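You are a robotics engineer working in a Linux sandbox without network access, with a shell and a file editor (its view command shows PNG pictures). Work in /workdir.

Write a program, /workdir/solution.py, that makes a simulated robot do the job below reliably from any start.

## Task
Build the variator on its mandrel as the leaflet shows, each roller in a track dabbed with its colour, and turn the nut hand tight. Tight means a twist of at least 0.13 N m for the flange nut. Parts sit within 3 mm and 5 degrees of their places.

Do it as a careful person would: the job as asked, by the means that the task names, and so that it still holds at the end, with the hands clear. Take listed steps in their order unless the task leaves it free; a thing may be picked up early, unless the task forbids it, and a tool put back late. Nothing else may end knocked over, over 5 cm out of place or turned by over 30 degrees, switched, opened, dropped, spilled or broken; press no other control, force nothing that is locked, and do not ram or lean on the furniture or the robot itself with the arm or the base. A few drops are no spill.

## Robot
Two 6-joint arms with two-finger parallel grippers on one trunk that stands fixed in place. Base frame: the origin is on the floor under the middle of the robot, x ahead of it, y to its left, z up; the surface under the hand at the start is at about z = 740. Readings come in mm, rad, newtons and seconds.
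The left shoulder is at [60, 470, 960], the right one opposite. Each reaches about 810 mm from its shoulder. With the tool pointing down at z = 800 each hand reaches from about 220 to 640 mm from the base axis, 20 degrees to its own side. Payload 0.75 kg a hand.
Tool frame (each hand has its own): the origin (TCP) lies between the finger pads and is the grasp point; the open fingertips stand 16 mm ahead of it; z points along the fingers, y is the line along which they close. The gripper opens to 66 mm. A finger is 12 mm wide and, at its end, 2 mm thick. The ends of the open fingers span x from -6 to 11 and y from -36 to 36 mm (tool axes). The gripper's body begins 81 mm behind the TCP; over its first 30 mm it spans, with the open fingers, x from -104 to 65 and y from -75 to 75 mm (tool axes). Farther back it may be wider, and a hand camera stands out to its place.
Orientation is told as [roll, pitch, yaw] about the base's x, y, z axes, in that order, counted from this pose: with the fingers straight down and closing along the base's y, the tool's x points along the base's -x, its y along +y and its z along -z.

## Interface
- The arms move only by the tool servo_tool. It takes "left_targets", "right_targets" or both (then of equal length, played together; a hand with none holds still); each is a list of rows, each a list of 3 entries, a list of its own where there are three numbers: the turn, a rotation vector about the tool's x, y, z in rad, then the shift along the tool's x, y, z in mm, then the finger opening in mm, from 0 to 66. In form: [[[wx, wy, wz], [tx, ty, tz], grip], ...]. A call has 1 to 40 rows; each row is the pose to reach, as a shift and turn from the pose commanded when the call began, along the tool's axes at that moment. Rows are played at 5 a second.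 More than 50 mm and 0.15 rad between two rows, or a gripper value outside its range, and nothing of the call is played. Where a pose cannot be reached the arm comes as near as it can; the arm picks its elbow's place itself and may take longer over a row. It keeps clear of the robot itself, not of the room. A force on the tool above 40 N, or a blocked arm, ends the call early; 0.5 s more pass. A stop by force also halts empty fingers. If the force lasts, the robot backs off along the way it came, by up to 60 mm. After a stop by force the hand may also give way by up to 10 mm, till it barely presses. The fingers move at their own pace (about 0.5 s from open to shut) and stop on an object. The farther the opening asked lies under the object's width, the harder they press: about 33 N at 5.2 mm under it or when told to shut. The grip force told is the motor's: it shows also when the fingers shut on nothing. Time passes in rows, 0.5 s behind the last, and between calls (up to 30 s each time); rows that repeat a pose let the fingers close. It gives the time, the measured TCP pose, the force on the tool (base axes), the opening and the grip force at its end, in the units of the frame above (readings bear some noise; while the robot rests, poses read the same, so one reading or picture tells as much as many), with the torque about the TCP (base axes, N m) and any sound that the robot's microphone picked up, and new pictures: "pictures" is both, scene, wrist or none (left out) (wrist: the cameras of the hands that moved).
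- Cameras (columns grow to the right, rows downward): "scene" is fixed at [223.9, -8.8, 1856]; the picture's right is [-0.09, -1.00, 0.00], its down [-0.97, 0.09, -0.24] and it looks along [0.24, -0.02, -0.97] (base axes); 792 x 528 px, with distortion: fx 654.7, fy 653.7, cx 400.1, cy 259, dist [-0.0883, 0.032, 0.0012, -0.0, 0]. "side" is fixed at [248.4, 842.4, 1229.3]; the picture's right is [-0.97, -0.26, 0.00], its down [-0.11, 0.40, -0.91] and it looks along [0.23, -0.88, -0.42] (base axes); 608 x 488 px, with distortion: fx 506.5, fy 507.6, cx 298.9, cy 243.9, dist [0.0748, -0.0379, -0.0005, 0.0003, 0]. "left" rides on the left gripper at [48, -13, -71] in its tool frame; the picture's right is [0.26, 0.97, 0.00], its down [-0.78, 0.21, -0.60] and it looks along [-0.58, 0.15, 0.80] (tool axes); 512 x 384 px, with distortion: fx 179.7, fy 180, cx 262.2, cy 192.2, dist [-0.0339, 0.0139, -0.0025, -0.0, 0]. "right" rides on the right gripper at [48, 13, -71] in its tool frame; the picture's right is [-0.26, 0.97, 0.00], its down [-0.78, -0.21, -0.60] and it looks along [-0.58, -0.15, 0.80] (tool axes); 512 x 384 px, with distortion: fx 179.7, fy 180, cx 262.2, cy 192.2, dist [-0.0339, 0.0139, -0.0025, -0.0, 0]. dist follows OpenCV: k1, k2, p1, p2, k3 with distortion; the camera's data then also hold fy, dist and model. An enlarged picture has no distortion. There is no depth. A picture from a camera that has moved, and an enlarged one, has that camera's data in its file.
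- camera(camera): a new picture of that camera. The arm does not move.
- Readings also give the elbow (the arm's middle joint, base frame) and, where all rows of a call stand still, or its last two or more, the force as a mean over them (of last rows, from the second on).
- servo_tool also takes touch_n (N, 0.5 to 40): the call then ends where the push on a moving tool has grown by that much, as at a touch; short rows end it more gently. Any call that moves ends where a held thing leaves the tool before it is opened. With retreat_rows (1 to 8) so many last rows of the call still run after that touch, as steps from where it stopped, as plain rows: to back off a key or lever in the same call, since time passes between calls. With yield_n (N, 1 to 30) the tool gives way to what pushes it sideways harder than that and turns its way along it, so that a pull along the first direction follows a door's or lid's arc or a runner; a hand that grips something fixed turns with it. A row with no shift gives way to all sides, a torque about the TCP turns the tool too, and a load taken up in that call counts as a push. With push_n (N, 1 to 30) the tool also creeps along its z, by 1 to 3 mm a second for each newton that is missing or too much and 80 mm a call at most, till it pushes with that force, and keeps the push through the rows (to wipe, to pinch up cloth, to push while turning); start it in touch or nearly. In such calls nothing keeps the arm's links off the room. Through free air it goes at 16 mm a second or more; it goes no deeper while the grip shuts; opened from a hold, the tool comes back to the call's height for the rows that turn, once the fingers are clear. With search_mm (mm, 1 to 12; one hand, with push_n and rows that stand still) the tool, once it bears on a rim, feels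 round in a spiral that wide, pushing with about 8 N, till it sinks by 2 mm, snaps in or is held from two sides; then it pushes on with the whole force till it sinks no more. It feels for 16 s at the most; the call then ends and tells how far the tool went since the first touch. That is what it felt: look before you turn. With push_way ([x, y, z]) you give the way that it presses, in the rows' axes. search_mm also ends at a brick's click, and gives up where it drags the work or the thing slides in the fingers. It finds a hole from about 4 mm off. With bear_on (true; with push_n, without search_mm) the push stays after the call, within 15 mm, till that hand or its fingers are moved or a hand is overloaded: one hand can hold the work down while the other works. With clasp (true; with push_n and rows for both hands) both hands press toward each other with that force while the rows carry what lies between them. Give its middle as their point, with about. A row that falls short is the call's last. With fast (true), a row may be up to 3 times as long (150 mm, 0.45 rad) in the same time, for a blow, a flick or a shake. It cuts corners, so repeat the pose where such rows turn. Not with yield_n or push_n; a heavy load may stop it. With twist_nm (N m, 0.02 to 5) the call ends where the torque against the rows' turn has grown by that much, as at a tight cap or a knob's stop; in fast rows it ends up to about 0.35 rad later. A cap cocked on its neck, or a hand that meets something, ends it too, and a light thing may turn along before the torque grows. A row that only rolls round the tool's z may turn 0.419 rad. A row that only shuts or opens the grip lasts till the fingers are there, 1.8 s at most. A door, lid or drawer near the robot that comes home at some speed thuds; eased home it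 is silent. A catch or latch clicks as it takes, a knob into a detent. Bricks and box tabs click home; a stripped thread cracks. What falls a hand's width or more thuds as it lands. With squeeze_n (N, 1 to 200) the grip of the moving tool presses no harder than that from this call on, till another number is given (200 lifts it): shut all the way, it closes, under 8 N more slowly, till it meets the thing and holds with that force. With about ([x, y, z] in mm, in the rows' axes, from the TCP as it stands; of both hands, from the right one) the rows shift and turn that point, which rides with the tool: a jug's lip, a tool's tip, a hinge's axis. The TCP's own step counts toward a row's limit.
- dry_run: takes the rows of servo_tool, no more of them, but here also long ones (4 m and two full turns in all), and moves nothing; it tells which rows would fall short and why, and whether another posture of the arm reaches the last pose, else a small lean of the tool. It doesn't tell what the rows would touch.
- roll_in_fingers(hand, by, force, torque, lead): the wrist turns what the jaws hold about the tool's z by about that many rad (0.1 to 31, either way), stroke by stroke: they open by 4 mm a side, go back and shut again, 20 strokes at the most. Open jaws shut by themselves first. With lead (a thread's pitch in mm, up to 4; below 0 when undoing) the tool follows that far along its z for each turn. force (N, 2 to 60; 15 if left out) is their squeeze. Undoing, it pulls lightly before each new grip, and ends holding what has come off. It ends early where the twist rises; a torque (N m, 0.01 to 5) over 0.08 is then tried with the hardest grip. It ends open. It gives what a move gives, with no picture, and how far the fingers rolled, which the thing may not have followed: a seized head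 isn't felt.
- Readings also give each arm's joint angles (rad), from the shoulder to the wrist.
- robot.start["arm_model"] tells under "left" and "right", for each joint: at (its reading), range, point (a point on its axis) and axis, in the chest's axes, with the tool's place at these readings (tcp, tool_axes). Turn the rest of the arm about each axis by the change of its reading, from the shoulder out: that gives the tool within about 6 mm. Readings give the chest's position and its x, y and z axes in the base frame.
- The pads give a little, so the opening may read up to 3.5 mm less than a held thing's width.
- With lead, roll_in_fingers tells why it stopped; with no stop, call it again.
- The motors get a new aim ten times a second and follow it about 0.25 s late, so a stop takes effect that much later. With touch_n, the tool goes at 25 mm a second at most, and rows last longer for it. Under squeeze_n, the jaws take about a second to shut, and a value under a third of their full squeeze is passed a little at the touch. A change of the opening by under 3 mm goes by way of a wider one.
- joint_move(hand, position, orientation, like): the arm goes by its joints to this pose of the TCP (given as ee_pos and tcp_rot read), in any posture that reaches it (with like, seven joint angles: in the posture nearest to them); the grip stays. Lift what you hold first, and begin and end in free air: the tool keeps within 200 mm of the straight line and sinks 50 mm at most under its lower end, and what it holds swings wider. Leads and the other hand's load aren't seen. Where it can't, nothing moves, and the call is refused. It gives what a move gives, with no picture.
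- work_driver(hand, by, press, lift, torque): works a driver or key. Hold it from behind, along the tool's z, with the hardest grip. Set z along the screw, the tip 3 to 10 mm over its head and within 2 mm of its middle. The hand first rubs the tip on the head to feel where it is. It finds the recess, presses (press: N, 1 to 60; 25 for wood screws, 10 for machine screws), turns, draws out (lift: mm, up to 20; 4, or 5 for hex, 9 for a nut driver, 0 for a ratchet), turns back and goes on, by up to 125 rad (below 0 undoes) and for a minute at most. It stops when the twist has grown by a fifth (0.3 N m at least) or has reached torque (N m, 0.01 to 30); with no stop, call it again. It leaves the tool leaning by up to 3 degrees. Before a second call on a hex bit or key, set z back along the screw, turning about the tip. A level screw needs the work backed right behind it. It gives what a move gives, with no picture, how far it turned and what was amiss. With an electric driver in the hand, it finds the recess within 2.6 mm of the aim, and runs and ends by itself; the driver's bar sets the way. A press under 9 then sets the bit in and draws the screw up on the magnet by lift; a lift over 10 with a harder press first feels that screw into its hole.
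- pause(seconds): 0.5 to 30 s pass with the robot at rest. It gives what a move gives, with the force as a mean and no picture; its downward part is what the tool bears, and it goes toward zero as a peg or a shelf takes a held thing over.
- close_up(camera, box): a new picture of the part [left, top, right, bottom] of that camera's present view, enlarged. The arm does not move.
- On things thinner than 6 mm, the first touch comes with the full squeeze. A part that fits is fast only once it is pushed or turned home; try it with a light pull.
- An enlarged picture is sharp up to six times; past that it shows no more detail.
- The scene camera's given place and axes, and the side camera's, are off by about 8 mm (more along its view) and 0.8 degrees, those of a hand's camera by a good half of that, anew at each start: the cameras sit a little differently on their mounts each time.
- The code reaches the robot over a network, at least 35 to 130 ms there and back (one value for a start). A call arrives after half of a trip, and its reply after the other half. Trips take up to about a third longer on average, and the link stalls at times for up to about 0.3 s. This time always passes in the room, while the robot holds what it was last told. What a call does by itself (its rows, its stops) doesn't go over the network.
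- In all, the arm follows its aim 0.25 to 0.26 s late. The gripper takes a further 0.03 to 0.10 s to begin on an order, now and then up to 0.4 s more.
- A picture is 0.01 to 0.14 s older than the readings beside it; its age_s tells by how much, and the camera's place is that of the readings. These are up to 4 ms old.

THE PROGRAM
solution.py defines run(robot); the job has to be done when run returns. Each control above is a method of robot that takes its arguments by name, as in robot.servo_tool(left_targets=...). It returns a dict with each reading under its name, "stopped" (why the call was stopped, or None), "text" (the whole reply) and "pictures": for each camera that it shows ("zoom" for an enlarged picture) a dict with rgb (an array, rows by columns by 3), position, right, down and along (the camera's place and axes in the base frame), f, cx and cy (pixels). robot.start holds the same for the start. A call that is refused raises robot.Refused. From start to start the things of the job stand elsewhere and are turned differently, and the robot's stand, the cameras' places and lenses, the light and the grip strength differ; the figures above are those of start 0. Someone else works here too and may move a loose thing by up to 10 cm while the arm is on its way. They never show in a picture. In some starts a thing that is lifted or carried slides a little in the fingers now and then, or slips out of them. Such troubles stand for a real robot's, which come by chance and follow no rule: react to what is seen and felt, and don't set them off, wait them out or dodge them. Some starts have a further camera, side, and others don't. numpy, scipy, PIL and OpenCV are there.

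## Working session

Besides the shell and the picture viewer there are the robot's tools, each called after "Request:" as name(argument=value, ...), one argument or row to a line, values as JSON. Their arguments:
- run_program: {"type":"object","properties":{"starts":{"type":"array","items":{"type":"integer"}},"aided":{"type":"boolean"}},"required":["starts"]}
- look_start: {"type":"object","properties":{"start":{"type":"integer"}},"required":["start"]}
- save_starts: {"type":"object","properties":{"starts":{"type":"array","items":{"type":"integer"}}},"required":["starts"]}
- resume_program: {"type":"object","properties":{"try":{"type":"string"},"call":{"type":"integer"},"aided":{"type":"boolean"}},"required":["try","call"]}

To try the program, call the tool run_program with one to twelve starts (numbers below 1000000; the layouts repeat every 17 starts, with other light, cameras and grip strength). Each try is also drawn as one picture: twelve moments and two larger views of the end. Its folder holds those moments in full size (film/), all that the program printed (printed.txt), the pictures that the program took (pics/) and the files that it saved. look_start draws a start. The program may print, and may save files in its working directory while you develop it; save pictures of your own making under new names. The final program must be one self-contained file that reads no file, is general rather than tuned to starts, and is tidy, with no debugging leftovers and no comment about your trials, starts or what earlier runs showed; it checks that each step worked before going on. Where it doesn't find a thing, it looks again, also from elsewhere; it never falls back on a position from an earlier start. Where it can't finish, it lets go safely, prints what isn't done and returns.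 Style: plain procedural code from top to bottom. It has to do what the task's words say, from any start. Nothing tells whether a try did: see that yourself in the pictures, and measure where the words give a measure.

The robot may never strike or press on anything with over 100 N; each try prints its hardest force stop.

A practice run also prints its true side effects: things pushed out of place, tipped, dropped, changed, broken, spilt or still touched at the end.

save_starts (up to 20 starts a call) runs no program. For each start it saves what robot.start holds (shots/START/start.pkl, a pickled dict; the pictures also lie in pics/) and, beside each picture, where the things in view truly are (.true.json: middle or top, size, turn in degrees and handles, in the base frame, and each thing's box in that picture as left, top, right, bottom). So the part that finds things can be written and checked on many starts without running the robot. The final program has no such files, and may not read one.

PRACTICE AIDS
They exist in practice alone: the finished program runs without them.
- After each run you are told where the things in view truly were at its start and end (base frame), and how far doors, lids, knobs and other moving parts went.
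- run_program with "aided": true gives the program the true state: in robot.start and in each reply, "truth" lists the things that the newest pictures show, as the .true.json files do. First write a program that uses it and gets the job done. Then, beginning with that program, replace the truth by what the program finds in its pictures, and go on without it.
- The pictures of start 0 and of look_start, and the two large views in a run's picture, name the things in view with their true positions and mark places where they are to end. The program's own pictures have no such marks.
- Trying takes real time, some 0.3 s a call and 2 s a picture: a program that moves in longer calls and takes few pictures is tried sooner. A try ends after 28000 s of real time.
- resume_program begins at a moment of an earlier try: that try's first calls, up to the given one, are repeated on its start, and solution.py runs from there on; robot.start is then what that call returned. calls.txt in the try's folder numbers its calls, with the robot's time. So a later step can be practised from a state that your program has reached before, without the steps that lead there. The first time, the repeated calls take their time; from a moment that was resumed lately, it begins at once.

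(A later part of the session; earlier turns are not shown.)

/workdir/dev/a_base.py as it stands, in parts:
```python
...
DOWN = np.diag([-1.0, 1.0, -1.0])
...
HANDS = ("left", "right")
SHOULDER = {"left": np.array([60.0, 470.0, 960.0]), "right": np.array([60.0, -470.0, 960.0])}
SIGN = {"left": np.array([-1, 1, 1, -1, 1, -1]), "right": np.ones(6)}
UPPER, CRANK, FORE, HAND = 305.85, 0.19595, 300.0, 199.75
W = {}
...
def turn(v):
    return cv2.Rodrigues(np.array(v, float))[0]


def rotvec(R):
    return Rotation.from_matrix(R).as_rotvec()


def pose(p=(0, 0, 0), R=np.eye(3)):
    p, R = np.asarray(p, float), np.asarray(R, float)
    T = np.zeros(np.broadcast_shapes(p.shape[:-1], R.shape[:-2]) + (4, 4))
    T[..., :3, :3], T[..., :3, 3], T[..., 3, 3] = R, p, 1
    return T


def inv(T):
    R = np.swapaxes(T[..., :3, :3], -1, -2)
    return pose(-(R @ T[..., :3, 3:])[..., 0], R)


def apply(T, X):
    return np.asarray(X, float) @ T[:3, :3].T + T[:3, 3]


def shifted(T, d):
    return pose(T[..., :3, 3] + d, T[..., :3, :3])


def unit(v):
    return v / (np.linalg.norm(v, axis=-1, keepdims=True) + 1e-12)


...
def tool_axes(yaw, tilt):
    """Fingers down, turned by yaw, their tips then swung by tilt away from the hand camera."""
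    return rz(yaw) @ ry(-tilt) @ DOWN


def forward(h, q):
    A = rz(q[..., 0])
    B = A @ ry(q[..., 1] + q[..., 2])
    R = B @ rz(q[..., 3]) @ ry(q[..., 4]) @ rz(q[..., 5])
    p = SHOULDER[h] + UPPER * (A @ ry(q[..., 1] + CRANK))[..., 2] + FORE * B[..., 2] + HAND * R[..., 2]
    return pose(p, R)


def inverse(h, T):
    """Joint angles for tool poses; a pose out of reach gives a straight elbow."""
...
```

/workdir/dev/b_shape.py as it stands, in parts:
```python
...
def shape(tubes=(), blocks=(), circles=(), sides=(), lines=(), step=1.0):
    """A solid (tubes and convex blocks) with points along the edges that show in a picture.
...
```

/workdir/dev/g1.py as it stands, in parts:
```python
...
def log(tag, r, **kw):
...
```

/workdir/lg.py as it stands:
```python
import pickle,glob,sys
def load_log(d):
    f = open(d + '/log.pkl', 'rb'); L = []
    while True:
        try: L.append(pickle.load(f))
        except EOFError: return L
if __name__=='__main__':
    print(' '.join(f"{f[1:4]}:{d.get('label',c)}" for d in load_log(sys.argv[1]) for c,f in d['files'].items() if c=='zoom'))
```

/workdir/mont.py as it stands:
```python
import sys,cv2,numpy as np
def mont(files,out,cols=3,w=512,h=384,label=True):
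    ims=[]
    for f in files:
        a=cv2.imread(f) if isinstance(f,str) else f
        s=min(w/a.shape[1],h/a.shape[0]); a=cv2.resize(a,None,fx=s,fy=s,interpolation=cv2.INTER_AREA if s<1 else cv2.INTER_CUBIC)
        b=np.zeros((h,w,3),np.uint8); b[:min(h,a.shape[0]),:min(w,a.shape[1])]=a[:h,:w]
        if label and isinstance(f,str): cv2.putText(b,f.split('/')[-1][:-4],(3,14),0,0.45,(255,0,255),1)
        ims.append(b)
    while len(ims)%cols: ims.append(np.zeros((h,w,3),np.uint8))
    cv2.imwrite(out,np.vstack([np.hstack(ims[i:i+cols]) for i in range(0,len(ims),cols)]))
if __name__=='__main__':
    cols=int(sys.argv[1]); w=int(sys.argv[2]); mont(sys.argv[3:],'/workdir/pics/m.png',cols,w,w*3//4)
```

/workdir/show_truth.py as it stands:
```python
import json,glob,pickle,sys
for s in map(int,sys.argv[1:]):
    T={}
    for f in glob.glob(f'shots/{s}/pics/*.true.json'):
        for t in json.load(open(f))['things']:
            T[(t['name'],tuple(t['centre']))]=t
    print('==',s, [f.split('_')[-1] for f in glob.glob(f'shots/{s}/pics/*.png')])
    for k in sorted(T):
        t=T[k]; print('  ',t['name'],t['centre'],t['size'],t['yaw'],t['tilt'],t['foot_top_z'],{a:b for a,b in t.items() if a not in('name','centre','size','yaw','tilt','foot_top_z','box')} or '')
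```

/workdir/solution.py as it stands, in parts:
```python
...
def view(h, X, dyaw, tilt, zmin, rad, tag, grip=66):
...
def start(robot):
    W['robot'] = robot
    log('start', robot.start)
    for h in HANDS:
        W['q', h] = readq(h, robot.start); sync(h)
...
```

```bash
cd /workdir; cat > dev/d_arm.py <<'E'


# ---------------------------------------------------------------- moving the arms

ARM = {h: dict(slack=np.zeros((2, 6)), way=np.ones(6, int), grip=66.0) for h in HANDS}
JOINT_STEP = np.array([0.1, 0.09, 0.11, 0.14, 0.14, 0.14])
STILL = np.array([2e-4, 2e-4, 3e-4, 1e-3, 1e-3, 2e-3])


def take_in(reply):
    for h in HANDS:
        if h + "_ee_pos" in reply:
            R = Rotation.from_euler("xyz", reply[h + "_tcp_rot"]).as_matrix() @ DOWN
            ARM[h].update(q=inverse(h, pose(reply[h + "_ee_pos"], R)), width=reply[h + "_width"])
    return reply


def lag(h, q, way):
    """How far each joint's aim has to lead it, against friction, when it turns the given way (1 up, 0 down)."""
    load = (0.9 * UPPER * np.sin(q[1] + CRANK) + 0.5 * FORE * np.sin(q[1] + q[2])) / 400
    usual = np.array([[-0.005, -0.006 - 0.036 * load, -0.013, -0.001, -0.002, -0.004],
                      [0.005, -0.002 - 0.004 * load, -0.005, 0.001, 0.002, 0.004]])
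    return (usual + ARM[h]["slack"])[way, np.arange(6)]


def steps_between(h, q0, q1, stride):
    T0, T1 = forward(h, np.array([q0, q1]))
    swing = np.arccos(np.clip((np.trace(T0[:3, :3].T @ T1[:3, :3]) - 1) / 2, -1, 1))
    return int(np.ceil(max(1e-6, np.linalg.norm(T1[:3, 3] - T0[:3, 3]) / stride, swing / 0.14, (np.abs(q1 - q0) / JOINT_STEP).max())))


def play(h, aims, grips=None, **options):
    """Sends joint aims as rows of the servo; steps that are too long are split."""
    arm = ARM[h]
    rows, last = [], arm["aim"]
    todo = list(zip(aims, [arm["grip"]] * len(aims) if grips is None else grips))
    while todo:
        q, grip = todo[0]
        if steps_between(h, last, q, 48) > 1:
            todo.insert(0, ((last + q) / 2, grip))
        else:
            rows.append(todo.pop(0))
            last = q
    for k in range(0, len(rows), 40):
        part = rows[k:k + 40]
        steps = inv(forward(h, arm["aim"])) @ forward(h, np.array([q for q, _ in part]))
        targets = [[rotvec(D[:3, :3]).tolist(), D[:3, 3].tolist(), float(grip)] for D, (_, grip) in zip(steps, part)]
        reply = take_in(W["robot"].servo_tool(**{h + "_targets": targets}, **options))
        arm["aim"], arm["grip"] = part[-1]
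        if reply["stopped"]:
            arm["aim"] = arm["q"]
            break
    return reply


def follow(h, path, stride=40, learn=True, **options):
    """Leads the joints through a path of readings, and learns their friction from where they come to rest."""
    arm = ARM[h]
    aims, last, lead = [], arm["q"], arm["aim"] - arm["q"]
    driven = np.zeros(6, bool)
    for q in path:
        moving = np.abs(q - last) > STILL
        driven |= moving
        arm["way"] = np.where(moving, q > last, arm["way"])
        n = steps_between(h, last, q, stride)
        for k in range(1, n + 1):
            at = last + (q - last) * moving * k / n
            lead = np.where(moving, lag(h, at, arm["way"]), lead)
            aims.append(at + lead)
        last = at
    reply = play(h, aims + aims[-1:], **options)
    if learn and not reply["stopped"]:
        arm["slack"][arm["way"], np.arange(6)] += 0.7 * driven * np.clip(last - arm["q"], -0.01, 0.01)
    return reply


def wake(h):
    """A joint move to where the arm stands, after which its aim is known."""
    q = ARM[h]["q"]
    T = forward(h, q)
    take_in(W["robot"].joint_move(hand=h, position=T[:3, 3].tolist(), like=np.insert(q * SIGN[h], 2, 0).tolist(),
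                                  orientation=Rotation.from_matrix(T[:3, :3] @ DOWN).as_euler("xyz").tolist()))
    ARM[h]["aim"] = q
E
cat > dev/z_log.py <<'E'


import pickle, time


class Logged:
    def __init__(self, robot):
        self.robot, self.start, self.Refused, self.n, self.calls, self.label = robot, robot.start, robot.Refused, 0, 0, ''
        self.keep('start', {}, robot.start)

    def keep(self, tag, kw, r):
        d = {k: v for k, v in r.items() if k not in ('pictures',)}
        d['pictures'] = {c: {k: v for k, v in p.items() if k != 'rgb'} for c, p in r.get('pictures', {}).items()}
        d.update(tag=tag, args=kw, label=self.label, files={}, call=self.calls, cpu=time.process_time(), wall=time.time())
        if 'camera' in kw: d['cam'] = kw['camera']
        for c, p in r.get('pictures', {}).items():
            self.n += 1
            d['files'][c] = f = 'v%03d_%s.png' % (self.n, c)
            cv2.imwrite(f, p['rgb'][..., ::-1], [cv2.IMWRITE_PNG_COMPRESSION, 1])
        pickle.dump(d, open('log.pkl', 'ab'))

    def note(self, tag, **kw):
        pickle.dump(dict(tag=tag, files={}, label=self.label, call=self.calls, n=self.n, **kw), open('log.pkl', 'ab'))

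    def __getattr__(self, name):
        def call(**kw):
            r = getattr(self.robot, name)(**kw)
            self.calls += 1
            self.keep(name, kw, r)
            return r
        return call
E
cat > dev/e6.py <<'E'
HP = np.array([[x * a, y * b, z] for a in (-1, 0, 1) for b in (-1, -0.6, 0, 0.6, 1) for x, y, z in ((9, 36, 16), (15, 42, -5), (22, 48, -25), (30, 58, -50), (30, 75, -81))] + [[x, y, z] for x in (40, 65) for y in (-25, 25) for z in (-57, -85)] + [[x, y, z] for x in (-70, -120) for y in (-25, 25) for z in (-100, -140)], float)
def high(h, q, z=905):
    T = forward(h, q)
    return inverse(h, shifted(T, [0, 0, max(0, z - apply(T, HP)[:, 2].min())]))
def shot(c, view, X, rad):
    d = np.array(X) - view['position']
    x = np.array([d @ view['right'], d @ view['down'], d @ view['along']])
    u = np.array([view['cx'], view['cy']]) + view['f'] * x[:2] / x[2]
    H, Wd = view['rgb'].shape[:2]
    s = np.clip(view['f'] * rad / x[2], H / 12, H / 2 - 2)
    u = np.clip(u, [s * Wd / H, s], [Wd - s * Wd / H, H - s])
    return W['robot'].close_up(camera=c, box=[int(u[0] - s * Wd / H), int(u[1] - s), int(u[0] + s * Wd / H), int(u[1] + s)])
def go(h, path, **kw):
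    r = follow(h, path, **kw); a = ARM[h]
    W['robot'].note('go', hand=h, want=path[-1], q=a['q'], aim=a['aim'], way=a['way'].copy(), slack=a['slack'].copy())
    if r['stopped']: print(r['stopped'])
    return r
def where(name, k=0):
    return np.array([t['centre'] for t in W['robot'].start['truth'] if name in t['name']][k])
def viewpose(h, X, dyaw, tilt, roll, zmin, extra):
    s = X - SHOULDER[h]
    R = tool_axes(np.arctan2(s[1], s[0]) + np.radians(dyaw), np.radians(tilt)) @ turn([np.radians(roll), 0, 0])
    a = R @ unit(np.array([-0.4, 0.15 if h == 'left' else -0.15, 0.87]))
    c = np.array([48, -13 if h == 'left' else 13, -71.0])
    for dist in np.arange(100, 400, 5):
        Y = apply(pose(X - a * dist - R @ c, R), HP); r = np.hypot(*(Y[:, :2] - where('mandrel')[:2]).T); rf = np.hypot(*(Y[:, :2] - where('face')[:2]).T)
        if Y[:, 2].min() > zmin and not np.any((r < 40) & (Y[:, 2] < 905) | (r < 105) & (Y[:, 2] < 830) | (rf < 80) & (Y[:, 2] < 825)): break
    q = inverse(h, pose(X - a * (dist + extra) - R @ c, R))
    if q[2] < 0.6 or high(h, q)[2] < 0.5 or not 0.3 < q[4] < 2.1 or abs(q[5]) > 2.9 or abs(q[3]) > 1.3: return None
    return q
def park(h):
    go(h, [high(h, ARM[h]['q']), inverse(h, pose([330, 400 if h == 'left' else -400, 1020], tool_axes(0, 0)))])
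def run(robot):
    W['robot'] = robot = Logged(robot)
    take_in(robot.start)
    rng = np.random.default_rng(1)
    for h in HANDS: wake(h); park(h)
    for h in HANDS:
        robot.label = 'fingers ' + h
        go(h, [inverse(h, pose([420, 330 if h == 'left' else -330, 950], tool_axes(0, 0)))])
        for g in (66, 50, 33, 18, 8, 0, 66):
            r = play(h, [ARM[h]['aim']] * 5, [g] * 5, pictures='wrist')
            T = forward(h, ARM[h]['q']); shot(h, r['pictures'][h], apply(T, [0, 0, 0]), 45 if g > 30 else 28)
        for name, n, rad, zmin in (('mandrel', 18, 100, 830), ('face' if h == 'left' else 'ramp', 12, 70, 825)):
            X = where(name); k = 0
            for _ in range(300):
                q = viewpose(h, X, rng.uniform(-110, 110), rng.uniform(-30, 45), rng.uniform(-12, 12), zmin, rng.uniform(0, 30))
                if q is None: continue
                robot.label = name + ' ' + h
                r = go(h, [high(h, ARM[h]['q']), high(h, q), q], pictures='wrist')
                shot(h, r['pictures'][h], X, rad)
                if k % 4 == 0:
                    d = rng.choice([-1, 1], 6) * [0.012, 0.012, 0.012, 0.03, 0.03, 0.04]
                    for s in (1, -1):
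                        robot.label = name + ' ' + h + ' again'
                        r = go(h, [q + s * d, q], pictures='wrist')
                        shot(h, r['pictures'][h], X, rad)
                if k % 4 == 2:
                    for i in range(4):
                        robot.label = 'fine'
                        go(h, [q])
                k += 1
                if k == n: break
        park(h)
E
cat dev/a_base.py dev/d_arm.py dev/z_log.py dev/e6.py > solution.py; python3 -c "exec(open('solution.py').read())"; for s in $(seq 0 16); do python3 show_truth.py $s | grep mandrel | python3 -c "
import sys,re,math
l=sys.stdin.read(); x,y=[float(a) for a in re.findall(r'\[([-\d.]+), ([-\d.]+)',l)[0]]; print($s,x,y,round(math.hypot(x-60,y-470)),round(math.hypot(x-60,y+470)))"; done
```

```text
0 533.0 18.0 654 680
1 652.0 136.0 680 847
2 430.0 78.0 539 661
3 376.0 126.0 467 675
4 529.0 77.0 612 721
5 500.0 47.0 610 679
6 351.0 91.0 478 632
7 505.0 27.0 628 667
8 377.0 86.0 498 640
9 632.0 138.0 661 835
10 382.0 126.0 471 677
11 466.0 61.0 576 668
12 330.0 91.0 465 623
13 358.0 22.0 538 575
14 566.0 46.0 660 723
15 463.0 112.0 539 708
16 529.0 -37.0 691 638
```

Request:
run_program(
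  starts=[13,11,7,6],
  aided=true,
)

```text
start 13: the program ran to its end; ended at 399 s after 276 calls; force stops 0; side effects: none; picture: runs/010_start13/film.png
truly, at the start (base frame, mm): variator mandrel middle [358.0, 22.0, 809.0], turned 1.0 degrees; copper shim middle [381.0, 330.0, 758.0], turned -101.0 degrees; pulley boss middle [413.0, 234.0, 772.0], turned 172.0 degrees; red restrictor ring middle [353.0, 193.0, 759.0], turned -101.0 degrees; sliding pulley face middle [550.0, 175.0, 771.0], turned 56.0 degrees; yellow roller middle [347.0, -152.0, 758.0], turned 172.0 degrees; blue roller middle [391.0, -158.0, 758.0], turned 172.0 degrees; yellow roller middle [340.0, -199.0, 758.0], turned 172.0 degrees; blue roller middle [384.0, -206.0, 758.0], turned 172.0 degrees; yellow roller middle [333.0, -247.0, 758.0], turned 172.0 degrees; blue roller middle [377.0, -253.0, 758.0], turned 172.0 degrees; ramp plate middle [488.0, -201.0, 764.0], turned -98.0 degrees; nylon slider middle [631.0, -281.0, 747.0], turned -13.0 degrees; nylon slider middle [411.0, -277.0, 756.0], turned 29.0 degrees; nylon slider middle [564.0, -288.0, 756.0], turned -177.0 degrees; starter gear middle [475.0, -310.0, 758.0], turned -98.0 degrees
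truly, at the end (base frame, mm): variator mandrel middle [358.0, 22.0, 809.0], turned 1.0 degrees; copper shim middle [381.0, 330.0, 758.0], turned -101.0 degrees; pulley boss middle [413.0, 234.0, 772.0], turned 172.0 degrees; red restrictor ring middle [353.0, 193.0, 759.0], turned -101.0 degrees; sliding pulley face middle [550.0, 175.0, 771.0], turned 56.0 degrees; yellow roller middle [347.0, -152.0, 758.0], turned 172.0 degrees; blue roller middle [391.0, -158.0, 758.0], turned 172.0 degrees; yellow roller middle [340.0, -199.0, 758.0], turned 172.0 degrees; blue roller middle [384.0, -206.0, 758.0], turned 172.0 degrees; yellow roller middle [333.0, -247.0, 758.0], turned 172.0 degrees; blue roller middle [377.0, -253.0, 758.0], turned 172.0 degrees; ramp plate middle [488.0, -201.0, 764.0], turned -98.0 degrees; nylon slider middle [631.0, -281.0, 747.0], turned -13.0 degrees; nylon slider middle [411.0, -277.0, 756.0], turned 29.0 degrees; nylon slider middle [564.0, -288.0, 756.0], turned -177.0 degrees; starter gear middle [475.0, -310.0, 758.0], turned -98.0 degrees

start 11: the program ran to its end; ended at 381 s after 276 calls; force stops 0; side effects: none; picture: runs/010_start11/film.png
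truly, at the start (base frame, mm): variator mandrel middle [466.0, 61.0, 809.0], turned -17.0 degrees; copper shim middle [432.0, 393.0, 758.0], turned -97.0 degrees; pulley boss middle [340.0, 331.0, 763.0], turned 107.0 degrees; red restrictor ring middle [415.0, 254.0, 759.0], turned -97.0 degrees; sliding pulley face middle [615.0, 313.0, 771.0], turned 6.0 degrees; yellow roller middle [398.0, -118.0, 758.0], turned 180.0 degrees; blue roller middle [443.0, -118.0, 758.0], turned 180.0 degrees; yellow roller middle [398.0, -166.0, 758.0], turned 180.0 degrees; blue roller middle [443.0, -166.0, 758.0], turned 180.0 degrees; yellow roller middle [398.0, -214.0, 758.0], turned 180.0 degrees; blue roller middle [443.0, -214.0, 758.0], turned 180.0 degrees; ramp plate middle [691.0, -292.0, 754.0], turned -115.0 degrees; nylon slider middle [342.0, -99.0, 747.0], turned 114.0 degrees; nylon slider middle [616.0, -62.0, 749.0], turned -45.0 degrees; nylon slider middle [434.0, -66.0, 746.0], turned -104.0 degrees; starter gear middle [548.0, -256.0, 758.0], turned -90.0 degrees
truly, at the end (base frame, mm): variator mandrel middle [466.0, 61.0, 809.0], turned -17.0 degrees; copper shim middle [432.0, 393.0, 758.0], turned -97.0 degrees; pulley boss middle [340.0, 331.0, 763.0], turned 107.0 degrees; red restrictor ring middle [415.0, 254.0, 759.0], turned -97.0 degrees; sliding pulley face middle [615.0, 313.0, 771.0], turned 6.0 degrees; yellow roller middle [398.0, -118.0, 758.0], turned 180.0 degrees; blue roller middle [443.0, -118.0, 758.0], turned 180.0 degrees; yellow roller middle [398.0, -166.0, 758.0], turned 180.0 degrees; blue roller middle [443.0, -166.0, 758.0], turned 180.0 degrees; yellow roller middle [398.0, -214.0, 758.0], turned 180.0 degrees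; blue roller middle [443.0, -214.0, 758.0], turned 180.0 degrees; ramp plate middle [691.0, -292.0, 754.0], turned -115.0 degrees; nylon slider middle [342.0, -99.0, 747.0], turned 114.0 degrees; nylon slider middle [616.0, -62.0, 749.0], turned -45.0 degrees; nylon slider middle [434.0, -66.0, 746.0], turned -104.0 degrees; starter gear middle [548.0, -256.0, 758.0], turned -90.0 degrees

start 7: the program ran to its end; ended at 377 s after 276 calls; force stops 0; side effects: none; picture: runs/010_start7/film.png
truly, at the start (base frame, mm): variator mandrel middle [505.0, 27.0, 809.0], turned -99.0 degrees; copper shim middle [353.0, 382.0, 758.0], turned -90.0 degrees; pulley boss middle [418.0, 454.0, 763.0], turned -46.0 degrees; red restrictor ring middle [353.0, 242.0, 759.0], turned -90.0 degrees; sliding pulley face middle [454.0, 187.0, 768.0], turned -98.0 degrees; yellow roller middle [332.0, -148.0, 758.0], turned -176.0 degrees; blue roller middle [377.0, -144.0, 758.0], turned -176.0 degrees; yellow roller middle [335.0, -195.0, 758.0], turned -176.0 degrees; blue roller middle [380.0, -192.0, 758.0], turned -176.0 degrees; yellow roller middle [338.0, -243.0, 758.0], turned -176.0 degrees; blue roller middle [383.0, -240.0, 758.0], turned -176.0 degrees; ramp plate middle [480.0, -165.0, 764.0], turned -86.0 degrees; nylon slider middle [649.0, -277.0, 747.0], turned 1.0 degrees; nylon slider middle [610.0, -183.0, 747.0], turned 62.0 degrees; nylon slider middle [548.0, -307.0, 756.0], turned 67.0 degrees; starter gear middle [491.0, -275.0, 758.0], turned -86.0 degrees
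truly, at the end (base frame, mm): variator mandrel middle [505.0, 27.0, 809.0], turned -99.0 degrees; copper shim middle [353.0, 382.0, 758.0], turned -90.0 degrees; pulley boss middle [418.0, 454.0, 763.0], turned -46.0 degrees; red restrictor ring middle [353.0, 242.0, 759.0], turned -90.0 degrees; sliding pulley face middle [454.0, 187.0, 768.0], turned -98.0 degrees; yellow roller middle [332.0, -148.0, 758.0], turned -176.0 degrees; blue roller middle [377.0, -144.0, 758.0], turned -176.0 degrees; yellow roller middle [335.0, -195.0, 758.0], turned -176.0 degrees; blue roller middle [380.0, -192.0, 758.0], turned -176.0 degrees; yellow roller middle [338.0, -243.0, 758.0], turned -176.0 degrees; blue roller middle [383.0, -240.0, 758.0], turned -176.0 degrees; ramp plate middle [480.0, -165.0, 764.0], turned -86.0 degrees; nylon slider middle [649.0, -277.0, 747.0], turned 1.0 degrees; nylon slider middle [610.0, -183.0, 747.0], turned 62.0 degrees; nylon slider middle [548.0, -307.0, 756.0], turned 67.0 degrees; starter gear middle [491.0, -275.0, 758.0], turned -86.0 degrees

start 6: the program ran to its end; ended at 384 s after 276 calls; force stops 0; side effects: none; picture: runs/010_start6/film.png
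truly, at the start (base frame, mm): variator mandrel middle [351.0, 91.0, 809.0], turned 110.0 degrees; copper shim middle [353.0, 382.0, 758.0], turned -90.0 degrees; pulley boss middle [384.0, 454.0, 763.0], turned 106.0 degrees; red restrictor ring middle [353.0, 242.0, 759.0], turned -90.0 degrees; sliding pulley face middle [553.0, 301.0, 771.0], turned 139.0 degrees; yellow roller middle [348.0, -118.0, 758.0], turned 180.0 degrees; blue roller middle [393.0, -118.0, 758.0], turned 180.0 degrees; yellow roller middle [348.0, -166.0, 758.0], turned 180.0 degrees; blue roller middle [393.0, -166.0, 758.0], turned 180.0 degrees; yellow roller middle [348.0, -214.0, 758.0], turned 180.0 degrees; blue roller middle [393.0, -214.0, 758.0], turned 180.0 degrees; ramp plate middle [621.0, -295.0, 754.0], turned 128.0 degrees; nylon slider middle [384.0, -329.0, 747.0], turned 13.0 degrees; nylon slider middle [299.0, -42.0, 747.0], turned 6.0 degrees; nylon slider middle [420.0, -67.0, 747.0], turned -95.0 degrees; starter gear middle [498.0, -256.0, 758.0], turned -90.0 degrees
truly, at the end (base frame, mm): variator mandrel middle [351.0, 91.0, 809.0], turned 110.0 degrees; copper shim middle [353.0, 382.0, 758.0], turned -90.0 degrees; pulley boss middle [384.0, 454.0, 763.0], turned 106.0 degrees; red restrictor ring middle [353.0, 242.0, 759.0], turned -90.0 degrees; sliding pulley face middle [553.0, 301.0, 771.0], turned 139.0 degrees; yellow roller middle [348.0, -118.0, 758.0], turned 180.0 degrees; blue roller middle [393.0, -118.0, 758.0], turned 180.0 degrees; yellow roller middle [348.0, -166.0, 758.0], turned 180.0 degrees; blue roller middle [393.0, -166.0, 758.0], turned 180.0 degrees; yellow roller middle [348.0, -214.0, 758.0], turned 180.0 degrees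; blue roller middle [393.0, -214.0, 758.0], turned 180.0 degrees; ramp plate middle [621.0, -295.0, 754.0], turned 128.0 degrees; nylon slider middle [384.0, -329.0, 747.0], turned 13.0 degrees; nylon slider middle [299.0, -42.0, 747.0], turned 6.0 degrees; nylon slider middle [420.0, -67.0, 747.0], turned -95.0 degrees; starter gear middle [498.0, -256.0, 758.0], turned -90.0 degrees
```

```bash
cd /workdir
python3 - <<'E'
from dv import *
np.set_printoptions(precision=1)
for r in ('010_start13','010_start7'):
    L=load_log('runs/'+r); print(r,L[-2]['wall']-L[0]['wall'] if 'wall' in L[-2] else '')
    G=[d for d in L if d['tag']=='go']; line=''
    for d in G:
        e=forward(d['hand'],d['q'])[:3,3]-forward(d['hand'],d['want'])[:3,3]
        line+=('\n' if d['label']!='fine' and len(line.split('\n')[-1])>150 else '')+{'fine':'f'}.get(d['label'],'a' if 'again' in d['label'] else ' M')+'%.1f '%np.linalg.norm(e)
    print(line)
    for h in HANDS: print([d for d in G if d['hand']==h][-1]['slack']*1000)
    for d in [d for d in G if d['label']=='fine'][:8]: print((d['q']-d['want'])*1000,d['way'],(d['aim']-d['q'])*1000)
E
cd runs/010_start13; python3 ../../mont.py 4 480 v006* v008* v010* v012* v014* v016* $(ls v*zoom* | sed -n '54p;58p')
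```

```text
010_start13 324.95814394950867
 M2.5  M2.4  M3.8  M2.6 a1.2 a0.9  M1.6  M2.1 f1.1 f2.1 f1.1 f2.1  M3.3  M3.8 a0.8 a2.7  M4.6  M1.3 f0.6 f0.4 f1.3 f2.3  M3.9  M1.3 a3.1 a2.3  M2.7  M0.5 f1.9 f3.1 f1.1 f0.9 
 M2.7  M2.6 a3.5 a0.7  M3.6  M2.3 f1.5 f1.0 f1.2 f1.4  M1.6  M0.8 a1.5 a1.3  M1.3  M4.2 a2.1 a4.1  M4.2  M0.8 f2.4 f0.9 f0.9 f1.7  M4.4  M0.5 a5.2 a4.7 
 M4.3  M0.3 f1.1 f1.0 f3.0 f0.8  M5.7  M6.0 a2.2 a4.5  M2.3  M4.2 f5.9 f1.5 f1.7 f0.6  M4.7  M1.7  M2.5  M3.9 a4.8 a4.0  M0.7  M2.2 f3.0 f4.2 f1.3 f1.5 
 M4.1  M0.7 a2.9 a1.7  M1.6  M3.9 f1.5 f1.5 f0.9 f0.6  M1.4  M3.0 a1.3 a2.0  M2.9  M3.1 f1.7 f1.8 f1.0 f3.9  M4.6  M2.3 a2.9 a2.1  M3.0  M1.1 f0.5 f1.1 f4.3 f0.4 
 M3.4  M1.9 a2.4 a2.6  M3.6  M4.2 a1.8 a2.2  M1.5  M2.1 f2.6 f2.1 f1.2 f1.1  M2.5  M2.0 a1.3 a1.8  M0.8  M2.1 f3.2 f2.3 f2.7 f0.6  M1.6  M2.2 a2.3 a0.9 
 M3.1  M2.8 f2.8 f1.4 f1.1 f2.0  M3.0  M3.2 
[[ 2.1 -3.1 -6.  -3.3 -5.  -0.7]
 [-0.  -6.2 11.   1.6  0.8  4.4]]
[[-1.8  0.5 -2.8 -4.3 -1.2 -7.7]
 [-0.7 -7.2  4.3  1.1  0.9  0.9]]
[ 0.5  2.9 -0.7 -2.3  1.4  3.3] [1 1 0 0 0 1] [  3.7  -9.  -13.   -0.7  -7.5   0.8]
[  1.3  -8.2   9.3   2.2 -10.2  -3.8] [0 0 1 1 0 0] [ -5.8 -26.1  -6.9  -0.    3.6  -1.9]
[-3.9 -5.3  6.3  6.9 -7.  -3.4] [0 1 0 0 1 1] [ -1.5  -2.8 -19.5  -8.3   4.3   5.2]
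[-3.8  0.3  0.8 -0.7  1.3 -4.7] [1 1 0 0 1 1] [  7.6  -4.7 -18.3  -5.5   0.9   8.9]
[-0.   1.2 -3.8 -5.   3.5  5.9] [1 0 1 0 0 1] [  6.1 -28.    1.   -0.5  -4.9   1.6]
[ 0.2  0.9 -0.3  1.5 -1.9 -4.2] [1 0 1 1 0 0] [  5.9 -28.5   0.2  -7.1  -2.    3.1]
[ 2.8  0.   3.2 -5.6 -4.5  3.9] [1 0 1 0 1 1] [  3.2 -28.3  -3.2   3.7   5.   -0.6]
[ 3.   0.2  3.2 -4.   1.1  1.5] [0 0 0 1 1 0] [ -6.  -28.4 -12.6  -2.7   2.6   0.4]
010_start7 328.07066559791565
 M2.2  M1.3  M2.4  M2.1 a1.6 a1.3  M0.5  M1.7 f2.0 f1.5 f0.4 f1.6  M1.8  M2.4 a1.6 a3.6  M1.8  M1.3 f1.9 f1.7 f1.9 f3.6  M8.3  M1.2 a4.2 a1.4  M1.5  M1.4 f1.5 f1.5 f1.1 f0.6 
 M2.5  M1.2 a0.9 a1.7  M1.2  M2.9 f1.3 f2.2 f0.7 f2.4  M1.6  M3.1 a2.0 a2.5  M2.1  M2.5 a1.0 a1.4  M1.1  M1.4 f0.6 f0.3 f1.3 f1.5  M2.5  M1.8 a0.9 a1.7 
 M1.1  M1.2 f0.4 f0.3 f1.5 f0.7  M2.0  M2.3 a2.8 a1.1  M2.9  M0.6 f1.5 f0.8 f0.5 f0.9  M1.5  M1.7  M1.3  M4.2 a5.6 a3.0  M2.4  M1.0 f1.5 f1.5 f1.9 f0.8 
 M0.8  M1.3 a0.6 a1.8  M1.8  M2.1 f2.1 f1.2 f1.7 f1.6  M4.6  M1.8 a5.7 a0.9  M2.0  M1.2 f5.1 f0.7 f0.9 f2.0  M1.3  M0.8 a2.4 a0.5  M2.2  M2.6 f1.9 f0.9 f0.8 f1.3 
 M1.4  M1.2 a2.1 a2.1  M2.1  M2.0 a2.8 a1.3  M2.2  M2.1 f2.4 f1.1 f1.0 f1.5  M4.8  M1.4 a3.4 a1.7  M2.3  M1.2 f0.8 f0.6 f1.0 f1.5  M2.6  M1.1 a2.0 a0.9 
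 M2.2  M0.6 f0.7 f4.0 f0.4 f1.5  M2.9  M1.7 
[[ 1.1  3.6 -3.2 -0.7  4.2 -1.7]
 [-1.5  2.9 -2.5  3.3 -5.4  4.1]]
[[-2.4 -0.5 -1.8  1.9 -1.7 -5.7]
 [-0.3 -2.9  4.7  4.5 -0.3 -4.9]]
[-3.2  2.7 -2.   0.4 -5.5  4.5] [0 1 0 0 0 0] [ -2.4 -12.1 -17.4  -1.9   1.3  -4.2]
[ 1.1  0.5  2.2 -3.2  3.5  1.3] [1 0 1 0 1 0] [  2.1 -39.2  -1.5   1.7  -1.   -4.1]
[ 1.  -1.7  2.8 -3.1 -2.1  3. ] [0 0 0 1 0 0] [ -4.4 -37.2 -20.8   1.6  -2.7  -5.9]
[-0.4 -2.3 -1.   4.  -0.8  0.1] [0 1 0 1 1 0] [ -3.6  -8.9 -18.9  -3.3   0.8  -3.8]
[-0.2  0.8 -7.7 -0.5  8.5  3.4] [1 0 0 0 1 0] [  3.6 -34.2 -16.5  -0.9  -4.7  -6.9]
[-0.8  0.2 -6.3  1.   9.1  0.2] [1 0 1 0 0 0] [  4.2 -34.1  -2.8  -2.4  -4.4  -6.1]
[ 0.  -0.5 -5.2 -2.3  8.2  1.3] [1 0 1 0 0 0] [  3.5 -33.4   0.5   0.9  -9.9  -7.2]
[-0.3  1.5  5.5 12.2 -8.2 -7.3] [1 1 1 1 0 0] [ 3.8 -6.2 -6.5 -6.   0.8  1.4]
```

```bash
cd /workdir; python3 - <<'E'
from dv import *
np.set_printoptions(precision=1)
L=load_log('runs/010_start7')
G=[(i,d) for i,d in enumerate(L) if d['tag']=='go']
k=[n for n,(i,d) in enumerate(G) if d['label']=='fine']
for n in list(range(k[0]-1,k[0]+4))+list(range(k[4]-1,k[4]+4))+list(range(k[8]-1,k[8]+4)):
    i,d=G[n]; h=d['hand']; Ta,Tq=forward(h,d['aim']),forward(h,d['q'])
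    print(d['label'][:4],(d['aim']-d['want'])*1000,(d['q']-d['want'])*1000,'cart',Tq[:3,3]-Ta[:3,3],rotvec(Tq[:3,:3]@Ta[:3,:3].T)*1000,len(L[i-1]['args'][h+'_targets']), np.degrees(d['q']).round(0) if d['label']!='fine' else '')
print(L[G[k[0]][0]-1]['text']); print(L[G[k[0]][0]-1]['args'])
F=[d for d in L if d['tag']=='servo_tool' and d['label']=='fingers left']
for d in F: print(d['left_ee_pos'],d['left_tcp_rot'],d['left_joint angles'],d['left_width'])
E
```

```text
mand [ 5.1 -9.7  1.7 -1.5 -4.2  4.2] [ 2.7 -0.5  1.4  0.9  0.8  2.5] cart [-2.2 -0.  -5.5] [ 8.6 11.1 -3.8] 12 [-34.  37.  74. -25.  55.  74.]
fine [ -5.6  -9.4 -19.3  -1.5  -4.2   0.3] [-3.2  2.7 -2.   0.4 -5.5  4.5] cart [ -3.5   4.4 -12.9] [17.7 20.3 -1.4] 2 
fine [  3.2 -38.6   0.7  -1.5   2.5  -2.9] [ 1.1  0.5  2.2 -3.2  3.5  1.3] cart [ -3.7   0.7 -22.6] [21.9 33.6 -5.6] 2 
fine [ -3.4 -39.  -18.   -1.5  -4.7  -2.9] [ 1.  -1.7  2.8 -3.1 -2.1  3. ] cart [ -5.7   6.4 -28.4] [32.6 48.4 -1.4] 2 
fine [ -4.1 -11.3 -19.9   0.7   0.   -3.8] [-0.4 -2.3 -1.   4.  -0.8  0.1] cart [ -3.2   5.3 -11.7] [18.  18.9 -0.5] 2 
mand [ 3.1 -4.4 -7.3  1.3  2.1  5.2] [-0.4  0.5  2.5  3.9 -3.6  3.2] cart [-2.7  0.4 -6. ] [ 8.   6.4 -0.7] 9 [-37.  35.  75. -21.  53.  45.]
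fine [  3.4 -33.3 -24.2  -1.4   3.7  -3.5] [-0.2  0.8 -7.7 -0.5  8.5  3.4] cart [ -7.5   3.  -25.5] [ 34.   40.9 -11.7] 2 
fine [  3.4 -33.9  -9.1  -1.4   4.6  -5.9] [-0.8  0.2 -6.3  1.   9.1  0.2] cart [ -4.6   0.7 -20.6] [ 26.6  29.1 -11.9] 2 
fine [  3.5 -33.9  -4.7  -1.4  -1.7  -5.9] [ 0.  -0.5 -5.2 -2.3  8.2  1.3] cart [ -4.8   0.4 -19.2] [ 24.4  31.9 -13.1] 2 
fine [ 3.5 -4.7 -1.1  6.2 -7.5 -5.9] [-0.3  1.5  5.5 12.2 -8.2 -7.3] cart [-2.8  0.6 -6. ] [11.7  6.8 -4.3] 2 
mand [-1.6 -7.8 -3.2  4.8 -3.  -3.1] [-1.2 -2.9  1.2  6.2  2.1 -5.8] cart [-1.1  2.5 -4.8] [11.3  7.6  3.8] 23 [-53.  32.  85.  21.  37. -45.]
fine [  3.4  -5.8 -18.4  -3.8  -4.5   1.2] [-1.2  0.   1.1 -5.8 -1.6 -1.3] cart [ -6.2   3.7 -10.7] [20.2 18.6 -0.6] 2 
fine [  4.2  -5.8 -19.1   0.5  -1.9   1.2] [ 1.5  2.1  0.4 -9.9 -2.6  4.7] cart [ -6.2   3.5 -11.9] [17.  22.9 -1.3] 2 
fine [ -0.8 -30.5 -19.4   7.5  -0.    1. ] [ 1.1  1.3  0.7  3.4 -2.3  0.1] cart [ -4.6   6.8 -25.6] [36.7 33.6  3.6] 2 
fine [ -1.5 -31.4 -19.9   0.2   1.6   1. ] [ 1.1  1.1 -0.2 -2.4 -1.7  2.4] cart [ -4.    6.9 -25.7] [37.9 31.7  1.5] 2 
time_s: 35.1
left_ee_pos: [489.4, 94.0, 879.1]
left_tcp_rot: [0.099, -0.459, -1.704]
left_ft_force: [-10.5, 6.9, -0.7]
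left_wrist_torque: [-0.05, -0.1, -0.01]
left_width: 65.8
left_grasp_force: 0.0
left_joint angles: [0.597, 0.648, 0.0, 1.285, 0.443, 0.949, -1.297]
left_elbow: [248.8, 342.2, 1161.9]
right_ee_pos: [328.8, -400.6, 1020.4]
right_tcp_rot: [0.002, 0.0, 0.0]
right_ft_force: [2.7, 1.1, 0.4]
right_wrist_torque: [-0.04, 0.01, -0.07]
right_width: 66.0
right_grasp_force: 0.0
right_joint angles: [0.251, -0.258, 0.0, 1.979, 0.002, 1.421, 0.25]
right_elbow: [38.9, -474.6, 1264.9]
left joints allow a turn about the tool's z of: [1.745, -4.363]
chest position: [0.0, 0.2, 960.1]
chest axes: [[1.0, 0.0, 0.0], [0.0, 1.0, 0.0], [0.0, 0.0, 1.0]]
{'left_targets': [[[-0.011703944232022572, -0.011125887425553396, 0.012832515263761597], [-10.01664775385811, 2.074062565799636, -2.6104078497869523], 66.0], [[-0.011703944232022572, -0.011125887425553396, 0.012832515263761597], [-10.01664775385811, 2.074062565799636, -2.6104078497869523], 66.0]]}
[418.3, 329.8, 948.3] [0.002, 0.003, 0.002] [0.374, 0.147, 0.0, 1.765, 0.0, 1.234, 0.375] 65.9
[418.6, 329.3, 948.5] [0.0, 0.002, 0.004] [0.374, 0.147, 0.0, 1.763, 0.002, 1.234, 0.375] 65.9
[418.5, 329.3, 948.5] [0.0, 0.003, 0.002] [0.374, 0.148, 0.0, 1.761, 0.002, 1.237, 0.375] 50.2
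[419.1, 328.3, 948.5] [-0.004, 0.002, 0.004] [0.374, 0.148, 0.0, 1.761, 0.005, 1.232, 0.375] 33.2
[419.0, 328.3, 948.7] [-0.004, 0.002, 0.004] [0.374, 0.148, 0.0, 1.759, 0.005, 1.234, 0.375] 18.1
[419.2, 328.3, 948.8] [-0.004, 0.002, 0.004] [0.374, 0.148, 0.0, 1.759, 0.005, 1.234, 0.375] 8.1
[419.3, 328.2, 948.8] [-0.004, 0.002, 0.004] [0.374, 0.148, 0.0, 1.759, 0.005, 1.234, 0.375] 0.0
[419.5, 328.1, 948.9] [-0.004, 0.002, 0.004] [0.374, 0.15, 0.0, 1.758, 0.005, 1.234, 0.375] 65.8
```

```bash
cd /workdir; cat dev/e3.py dev/e4.py; python3 - <<'E'
from dv import *
np.set_printoptions(precision=2)
for r in ('010_start7','010_start13','010_start11'):
    L=load_log('runs/'+r)
    for h in HANDS:
        G=[d for d in L if d['tag']=='go' and d['hand']==h]
        e=np.array([(d['aim']-d['q']) for d in G])*1000; w=np.array([d['way'] for d in G])*2-1; q=np.array([d['q'] for d in G]); f=np.array([d['label']=='fine' for d in G])
        R=[];out=''
        for j in range(6):
            X=np.stack([1+0*e[:,j],w[:,j]],1)
            if j in(1,2):
                l=(0.9*UPPER*np.sin(q[:,1]+CRANK)+0.5*FORE*np.sin(q[:,1]+q[:,2]))/400-0.9; X=np.column_stack([X,l,l*w[:,j]])
            c=np.linalg.lstsq(X,e[:,j],rcond=None)[0]; res=e[:,j]-X@c; R.append(res)
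            out+=f' j{j} {c.round(1)} sd {res[~f].std():.1f}/{res[f].std():.1f} ac {np.corrcoef(res[1:],res[:-1])[0,1]:.1f};'
        print(r[-2:],h[0],out)
print(np.corrcoef(R))
E
```

```text
def run(robot):
    init(robot)
    P = dict(left=[([463, 200, 930], yawR(0)), ([600, 100, 930], yawR(-0.6, -0.5))], right=[([400, -200, 870], yawR(0.3)), ([300, -400, 870], yawR(0.3))])
    for k in range(2):
        q = {}
        for h in P:
            p, R = P[h][k]
            q[h] = ik(h, np.array(p, float), R, qm(h))
            rpy = Rot.from_matrix(R @ R0).as_euler('xyz').tolist()
            r = note(robot.joint_move(hand=h, position=p, orientation=rpy, like=np.insert(q[h], 2, 0).tolist()), 'jm')
            S[h] = (np.array(p, float), R)
            print(r['time_s'], r[h + '_ee_pos'], r[h + '_tcp_rot'], r['text'][-200:])
        for d in [1] * 12 + [-1] * 22 + [1] * 20:
            kw = {}
            for h in P:
                q[h] = q[h] + d * np.array([1.5, 2.5, 2, 1.5, 1.5, 1.5]) * 1e-3
                p, R = fk(h, q[h]); p0, Rc = S[h]
                kw[h + '_targets'] = [[rv(Rc.T @ R).tolist(), (Rc.T @ (p - p0)).tolist(), 66]]
                S[h] = (p, R)
            note(robot.servo_tool(**kw), 'ramp%d' % k)
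def run(robot):
    init(robot)
    P = dict(left=([463, 200, 930], yawR(0)), right=([500, -100, 900], yawR(0.7, -0.6)))
    for h in P:
        p, R = P[h]
        q = ik(h, np.array(p, float), R, qm(h))
        r = note(robot.joint_move(hand=h, position=p, orientation=Rot.from_matrix(R @ R0).as_euler('xyz').tolist(), like=np.insert(q, 2, 0).tolist()), 'jm')
        S[h] = (np.array(p, float), R)
    def step(d, n, hold, tag, **kw):
        for h in P:
            p0, Rc = S[h]
            t = Rc.T @ np.array(d, float)
            rows = [[[0, 0, 0], (t * k / n).tolist(), 66] for k in range(1, n + 1)]
            kw[h + '_targets'] = rows + rows[-1:] * hold
            S[h] = (p0 + d, Rc)
        note(robot.servo_tool(**kw), tag)
    step([0, 0, -20], 2, 0, 'down')
    for i in range(8): step([0, 0, 0], 1, 0, 'zero')
    for i in range(4): note(robot.pause(seconds=0.5), 'pause')
    for i in range(6): step([0, 0, 0], 1, 4, 'zero5')
    for i in range(8): step([0, 0, -0.2], 1, 0, 'tiny')
    for i in range(8): step([0, 0, -1], 1, 3, 'hold')
    for i in range(3): note(robot.pause(seconds=0.5), 'pause')
    for i in range(8): step([0, 0, -2], 4, 0, 'touch', touch_n=20)
t7 l  j0 [0.4 3.6] sd 1.9/1.4 ac -0.0; j1 [-21.1  13.7 -18.5   8.5] sd 3.0/2.3 ac 0.3; j2 [-12.6   8.2  -9.4   0.2] sd 4.1/2.8 ac 0.1; j3 [0.2 2.8] sd 3.6/3.7 ac -0.1; j4 [0.1 1. ] sd 3.7/4.0 ac 0.3; j5 [-0.2  4.6] sd 4.1/3.4 ac -0.1;
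t7 r  j0 [-0.4  4.1] sd 1.9/1.1 ac 0.0; j1 [-22.5  14.3 -20.6   8.7] sd 2.9/2.1 ac 0.2; j2 [-10.6   6.7 -12.3   5.3] sd 4.9/4.3 ac 0.3; j3 [0.8 3.5] sd 4.2/4.6 ac 0.3; j4 [-0.8  1.4] sd 4.6/4.2 ac 0.3; j5 [-0.4  4.2] sd 4.3/3.3 ac 0.1;
13 l  j0 [0.4 3.8] sd 2.3/2.3 ac 0.2; j1 [-21.5  14.1 -16.2  11.4] sd 4.3/2.3 ac 0.1; j2 [-12.8   7.1 -13.   -3.5] sd 7.9/3.5 ac 0.1; j3 [-1.5  2.2] sd 4.1/4.2 ac 0.1; j4 [1.3 1.8] sd 5.1/2.8 ac 0.0; j5 [0.3 4.2] sd 4.1/3.5 ac -0.1;
13 r  j0 [0.3 4.2] sd 2.3/1.4 ac 0.3; j1 [-22.1  13.2 -13.8   9.7] sd 3.6/3.2 ac 0.3; j2 [ -9.9   6.6 -16.2   4.2] sd 5.8/5.2 ac 0.1; j3 [-0.4  2.7] sd 3.8/3.2 ac 0.4; j4 [-0.3  1.9] sd 4.3/3.7 ac 0.1; j5 [-0.4  4.9] sd 4.6/3.2 ac 0.2;
11 l  j0 [-0.5  3.4] sd 3.0/1.9 ac 0.1; j1 [-20.2  13.6 -17.2  13.1] sd 4.4/4.7 ac 0.4; j2 [-14.2   7.4 -13.9  -0.6] sd 9.0/8.2 ac 0.3; j3 [-1.7  1.4] sd 6.3/4.4 ac -0.1; j4 [2.  2.7] sd 5.7/6.4 ac 0.1; j5 [0.3 4.1] sd 7.8/4.4 ac 0.0;
11 r  j0 [-0.3  4.8] sd 2.7/2.1 ac 0.4; j1 [-23.5  14.1 -31.1   0.8] sd 5.1/4.6 ac 0.5; j2 [-8.   6.6 -6.   5.2] sd 8.0/5.9 ac 0.3; j3 [0.5 3. ] sd 7.4/4.3 ac 0.2; j4 [-3.5  2. ] sd 5.8/5.7 ac 0.3; j5 [-0.9  4. ] sd 8.6/4.3 ac 0.3;
[[ 1.   -0.   -0.12 -0.19  0.04  0.32]
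 [-0.    1.   -0.7   0.12  0.44 -0.05]
 [-0.12 -0.7   1.    0.09 -0.77 -0.12]
 [-0.19  0.12  0.09  1.   -0.1  -0.78]
 [ 0.04  0.44 -0.77 -0.1   1.    0.13]
 [ 0.32 -0.05 -0.12 -0.78  0.13  1.  ]]
```

```bash
cd /workdir; python3 - <<'E'
from dv import *
np.set_printoptions(precision=2)
rows=[]
for r in ('010_start7','010_start13','010_start11','010_start6'):
    L=load_log('runs/'+r)
    for h in HANDS:
        G=[(L[i-1],d) for i,d in enumerate(L) if d['tag']=='go' and d['hand']==h]; S=[g[0] for g in G]; G=[g[1] for g in G]
        e=np.array([(d['aim']-d['q']) for d in G]); w=np.array([d['way'] for d in G])*2-1; q=np.array([d['q'] for d in G])
        R=[]
        for j in range(6):
            X=np.stack([1+0*e[:,j],w[:,j]],1)
            if j in(1,2):
                l=(0.9*UPPER*np.sin(q[:,1]+CRANK)+0.5*FORE*np.sin(q[:,1]+q[:,2]))/400-0.9; X=np.column_stack([X,l,l*w[:,j]])
            R.append(e[:,j]-X@np.linalg.lstsq(X,e[:,j],rcond=None)[0])
        R=np.array(R).T; D=inv(forward(h,q))@forward(h,q+R); c=np.hstack([D[:,:3,3],rotvec(D[:,:3,:3])*1000])
        size=np.array([np.linalg.norm(s['args'][h+'_targets'][-1][1]) for s in S]); rot=np.array([np.linalg.norm(s['args'][h+'_targets'][-1][0]) for s in S]); n=np.array([len(s['args'][h+'_targets']) for s in S])
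        print(r[-2:],h[0],c.std(0),'ac',[round(np.corrcoef(c[1:,k],c[:-1,k])[0,1],1) for k in range(6)]); rows.append(np.column_stack([size,rot,n,c]))
A=np.vstack(rows)
for a,b in ((0,2),(2,5),(5,10),(10,20),(20,40),(40,100),(100,1000)):
    k=(A[:,0]>=a)&(A[:,0]<b); print(a,b,k.sum(),np.sqrt((A[k,3:]**2).mean(0)))
for rr in ('006_start15','007_start15'):
  L=load_log('runs/'+rr) if glob.glob('runs/'+rr+'/log.pkl') else []
  print(rr,glob.glob('runs/'+rr+'/*')[:8])
E
```

```text
t7 l [0.85 0.76 1.21 3.29 2.67 2.63] ac [np.float64(0.0), np.float64(0.2), np.float64(0.2), np.float64(0.1), np.float64(0.2), np.float64(0.2)]
t7 r [1.11 0.75 0.91 2.65 4.36 3.24] ac [np.float64(0.1), np.float64(-0.1), np.float64(0.2), np.float64(0.1), np.float64(0.1), np.float64(0.1)]
13 l [1.33 0.94 1.14 3.06 3.06 3.05] ac [np.float64(0.2), np.float64(0.1), np.float64(0.2), np.float64(-0.0), np.float64(0.2), np.float64(0.2)]
13 r [1.11 0.91 1.21 3.04 3.41 3.13] ac [np.float64(0.0), np.float64(0.1), np.float64(0.1), np.float64(-0.1), np.float64(0.3), np.float64(0.1)]
11 l [1.35 1.54 1.85 4.39 4.15 3.67] ac [np.float64(0.0), np.float64(-0.1), np.float64(0.0), np.float64(-0.2), np.float64(0.1), np.float64(0.1)]
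11 r [1.48 1.31 1.54 3.57 3.71 4.09] ac [np.float64(0.3), np.float64(0.2), np.float64(0.3), np.float64(0.3), np.float64(-0.1), np.float64(0.2)]
t6 l [0.9  0.93 1.05 3.   2.99 2.92] ac [np.float64(0.1), np.float64(0.2), np.float64(0.4), np.float64(-0.0), np.float64(0.2), np.float64(0.2)]
t6 r [1.25 1.07 1.77 3.61 3.79 2.89] ac [np.float64(0.1), np.float64(0.3), np.float64(0.1), np.float64(-0.0), np.float64(0.2), np.float64(0.2)]
0 2 34 [0.81 0.76 0.94 3.16 3.29 3.8 ]
2 5 43 [1.01 1.17 1.08 3.67 3.05 3.53]
5 10 95 [1.36 0.94 1.26 3.18 3.72 3.54]
10 20 137 [1.28 1.07 1.46 3.81 4.31 2.91]
20 40 77 [1.39 1.19 1.53 3.67 3.77 3.44]
40 100 131 [1.11 0.96 1.48 2.89 3.52 2.9 ]
100 1000 99 [1.28 1.21 1.34 3.45 3.9  3.37]
006_start15 ['runs/006_start15/film', 'runs/006_start15/calls.txt', 'runs/006_start15/solution.py', 'runs/006_start15/printed.txt', 'runs/006_start15/pics', 'runs/006_start15/log.pkl', 'runs/006_start15/film.png']
007_start15 ['runs/007_start15/film', 'runs/007_start15/calls.txt', 'runs/007_start15/solution.py', 'runs/007_start15/printed.txt', 'runs/007_start15/pics', 'runs/007_start15/log.pkl', 'runs/007_start15/film.png']
```

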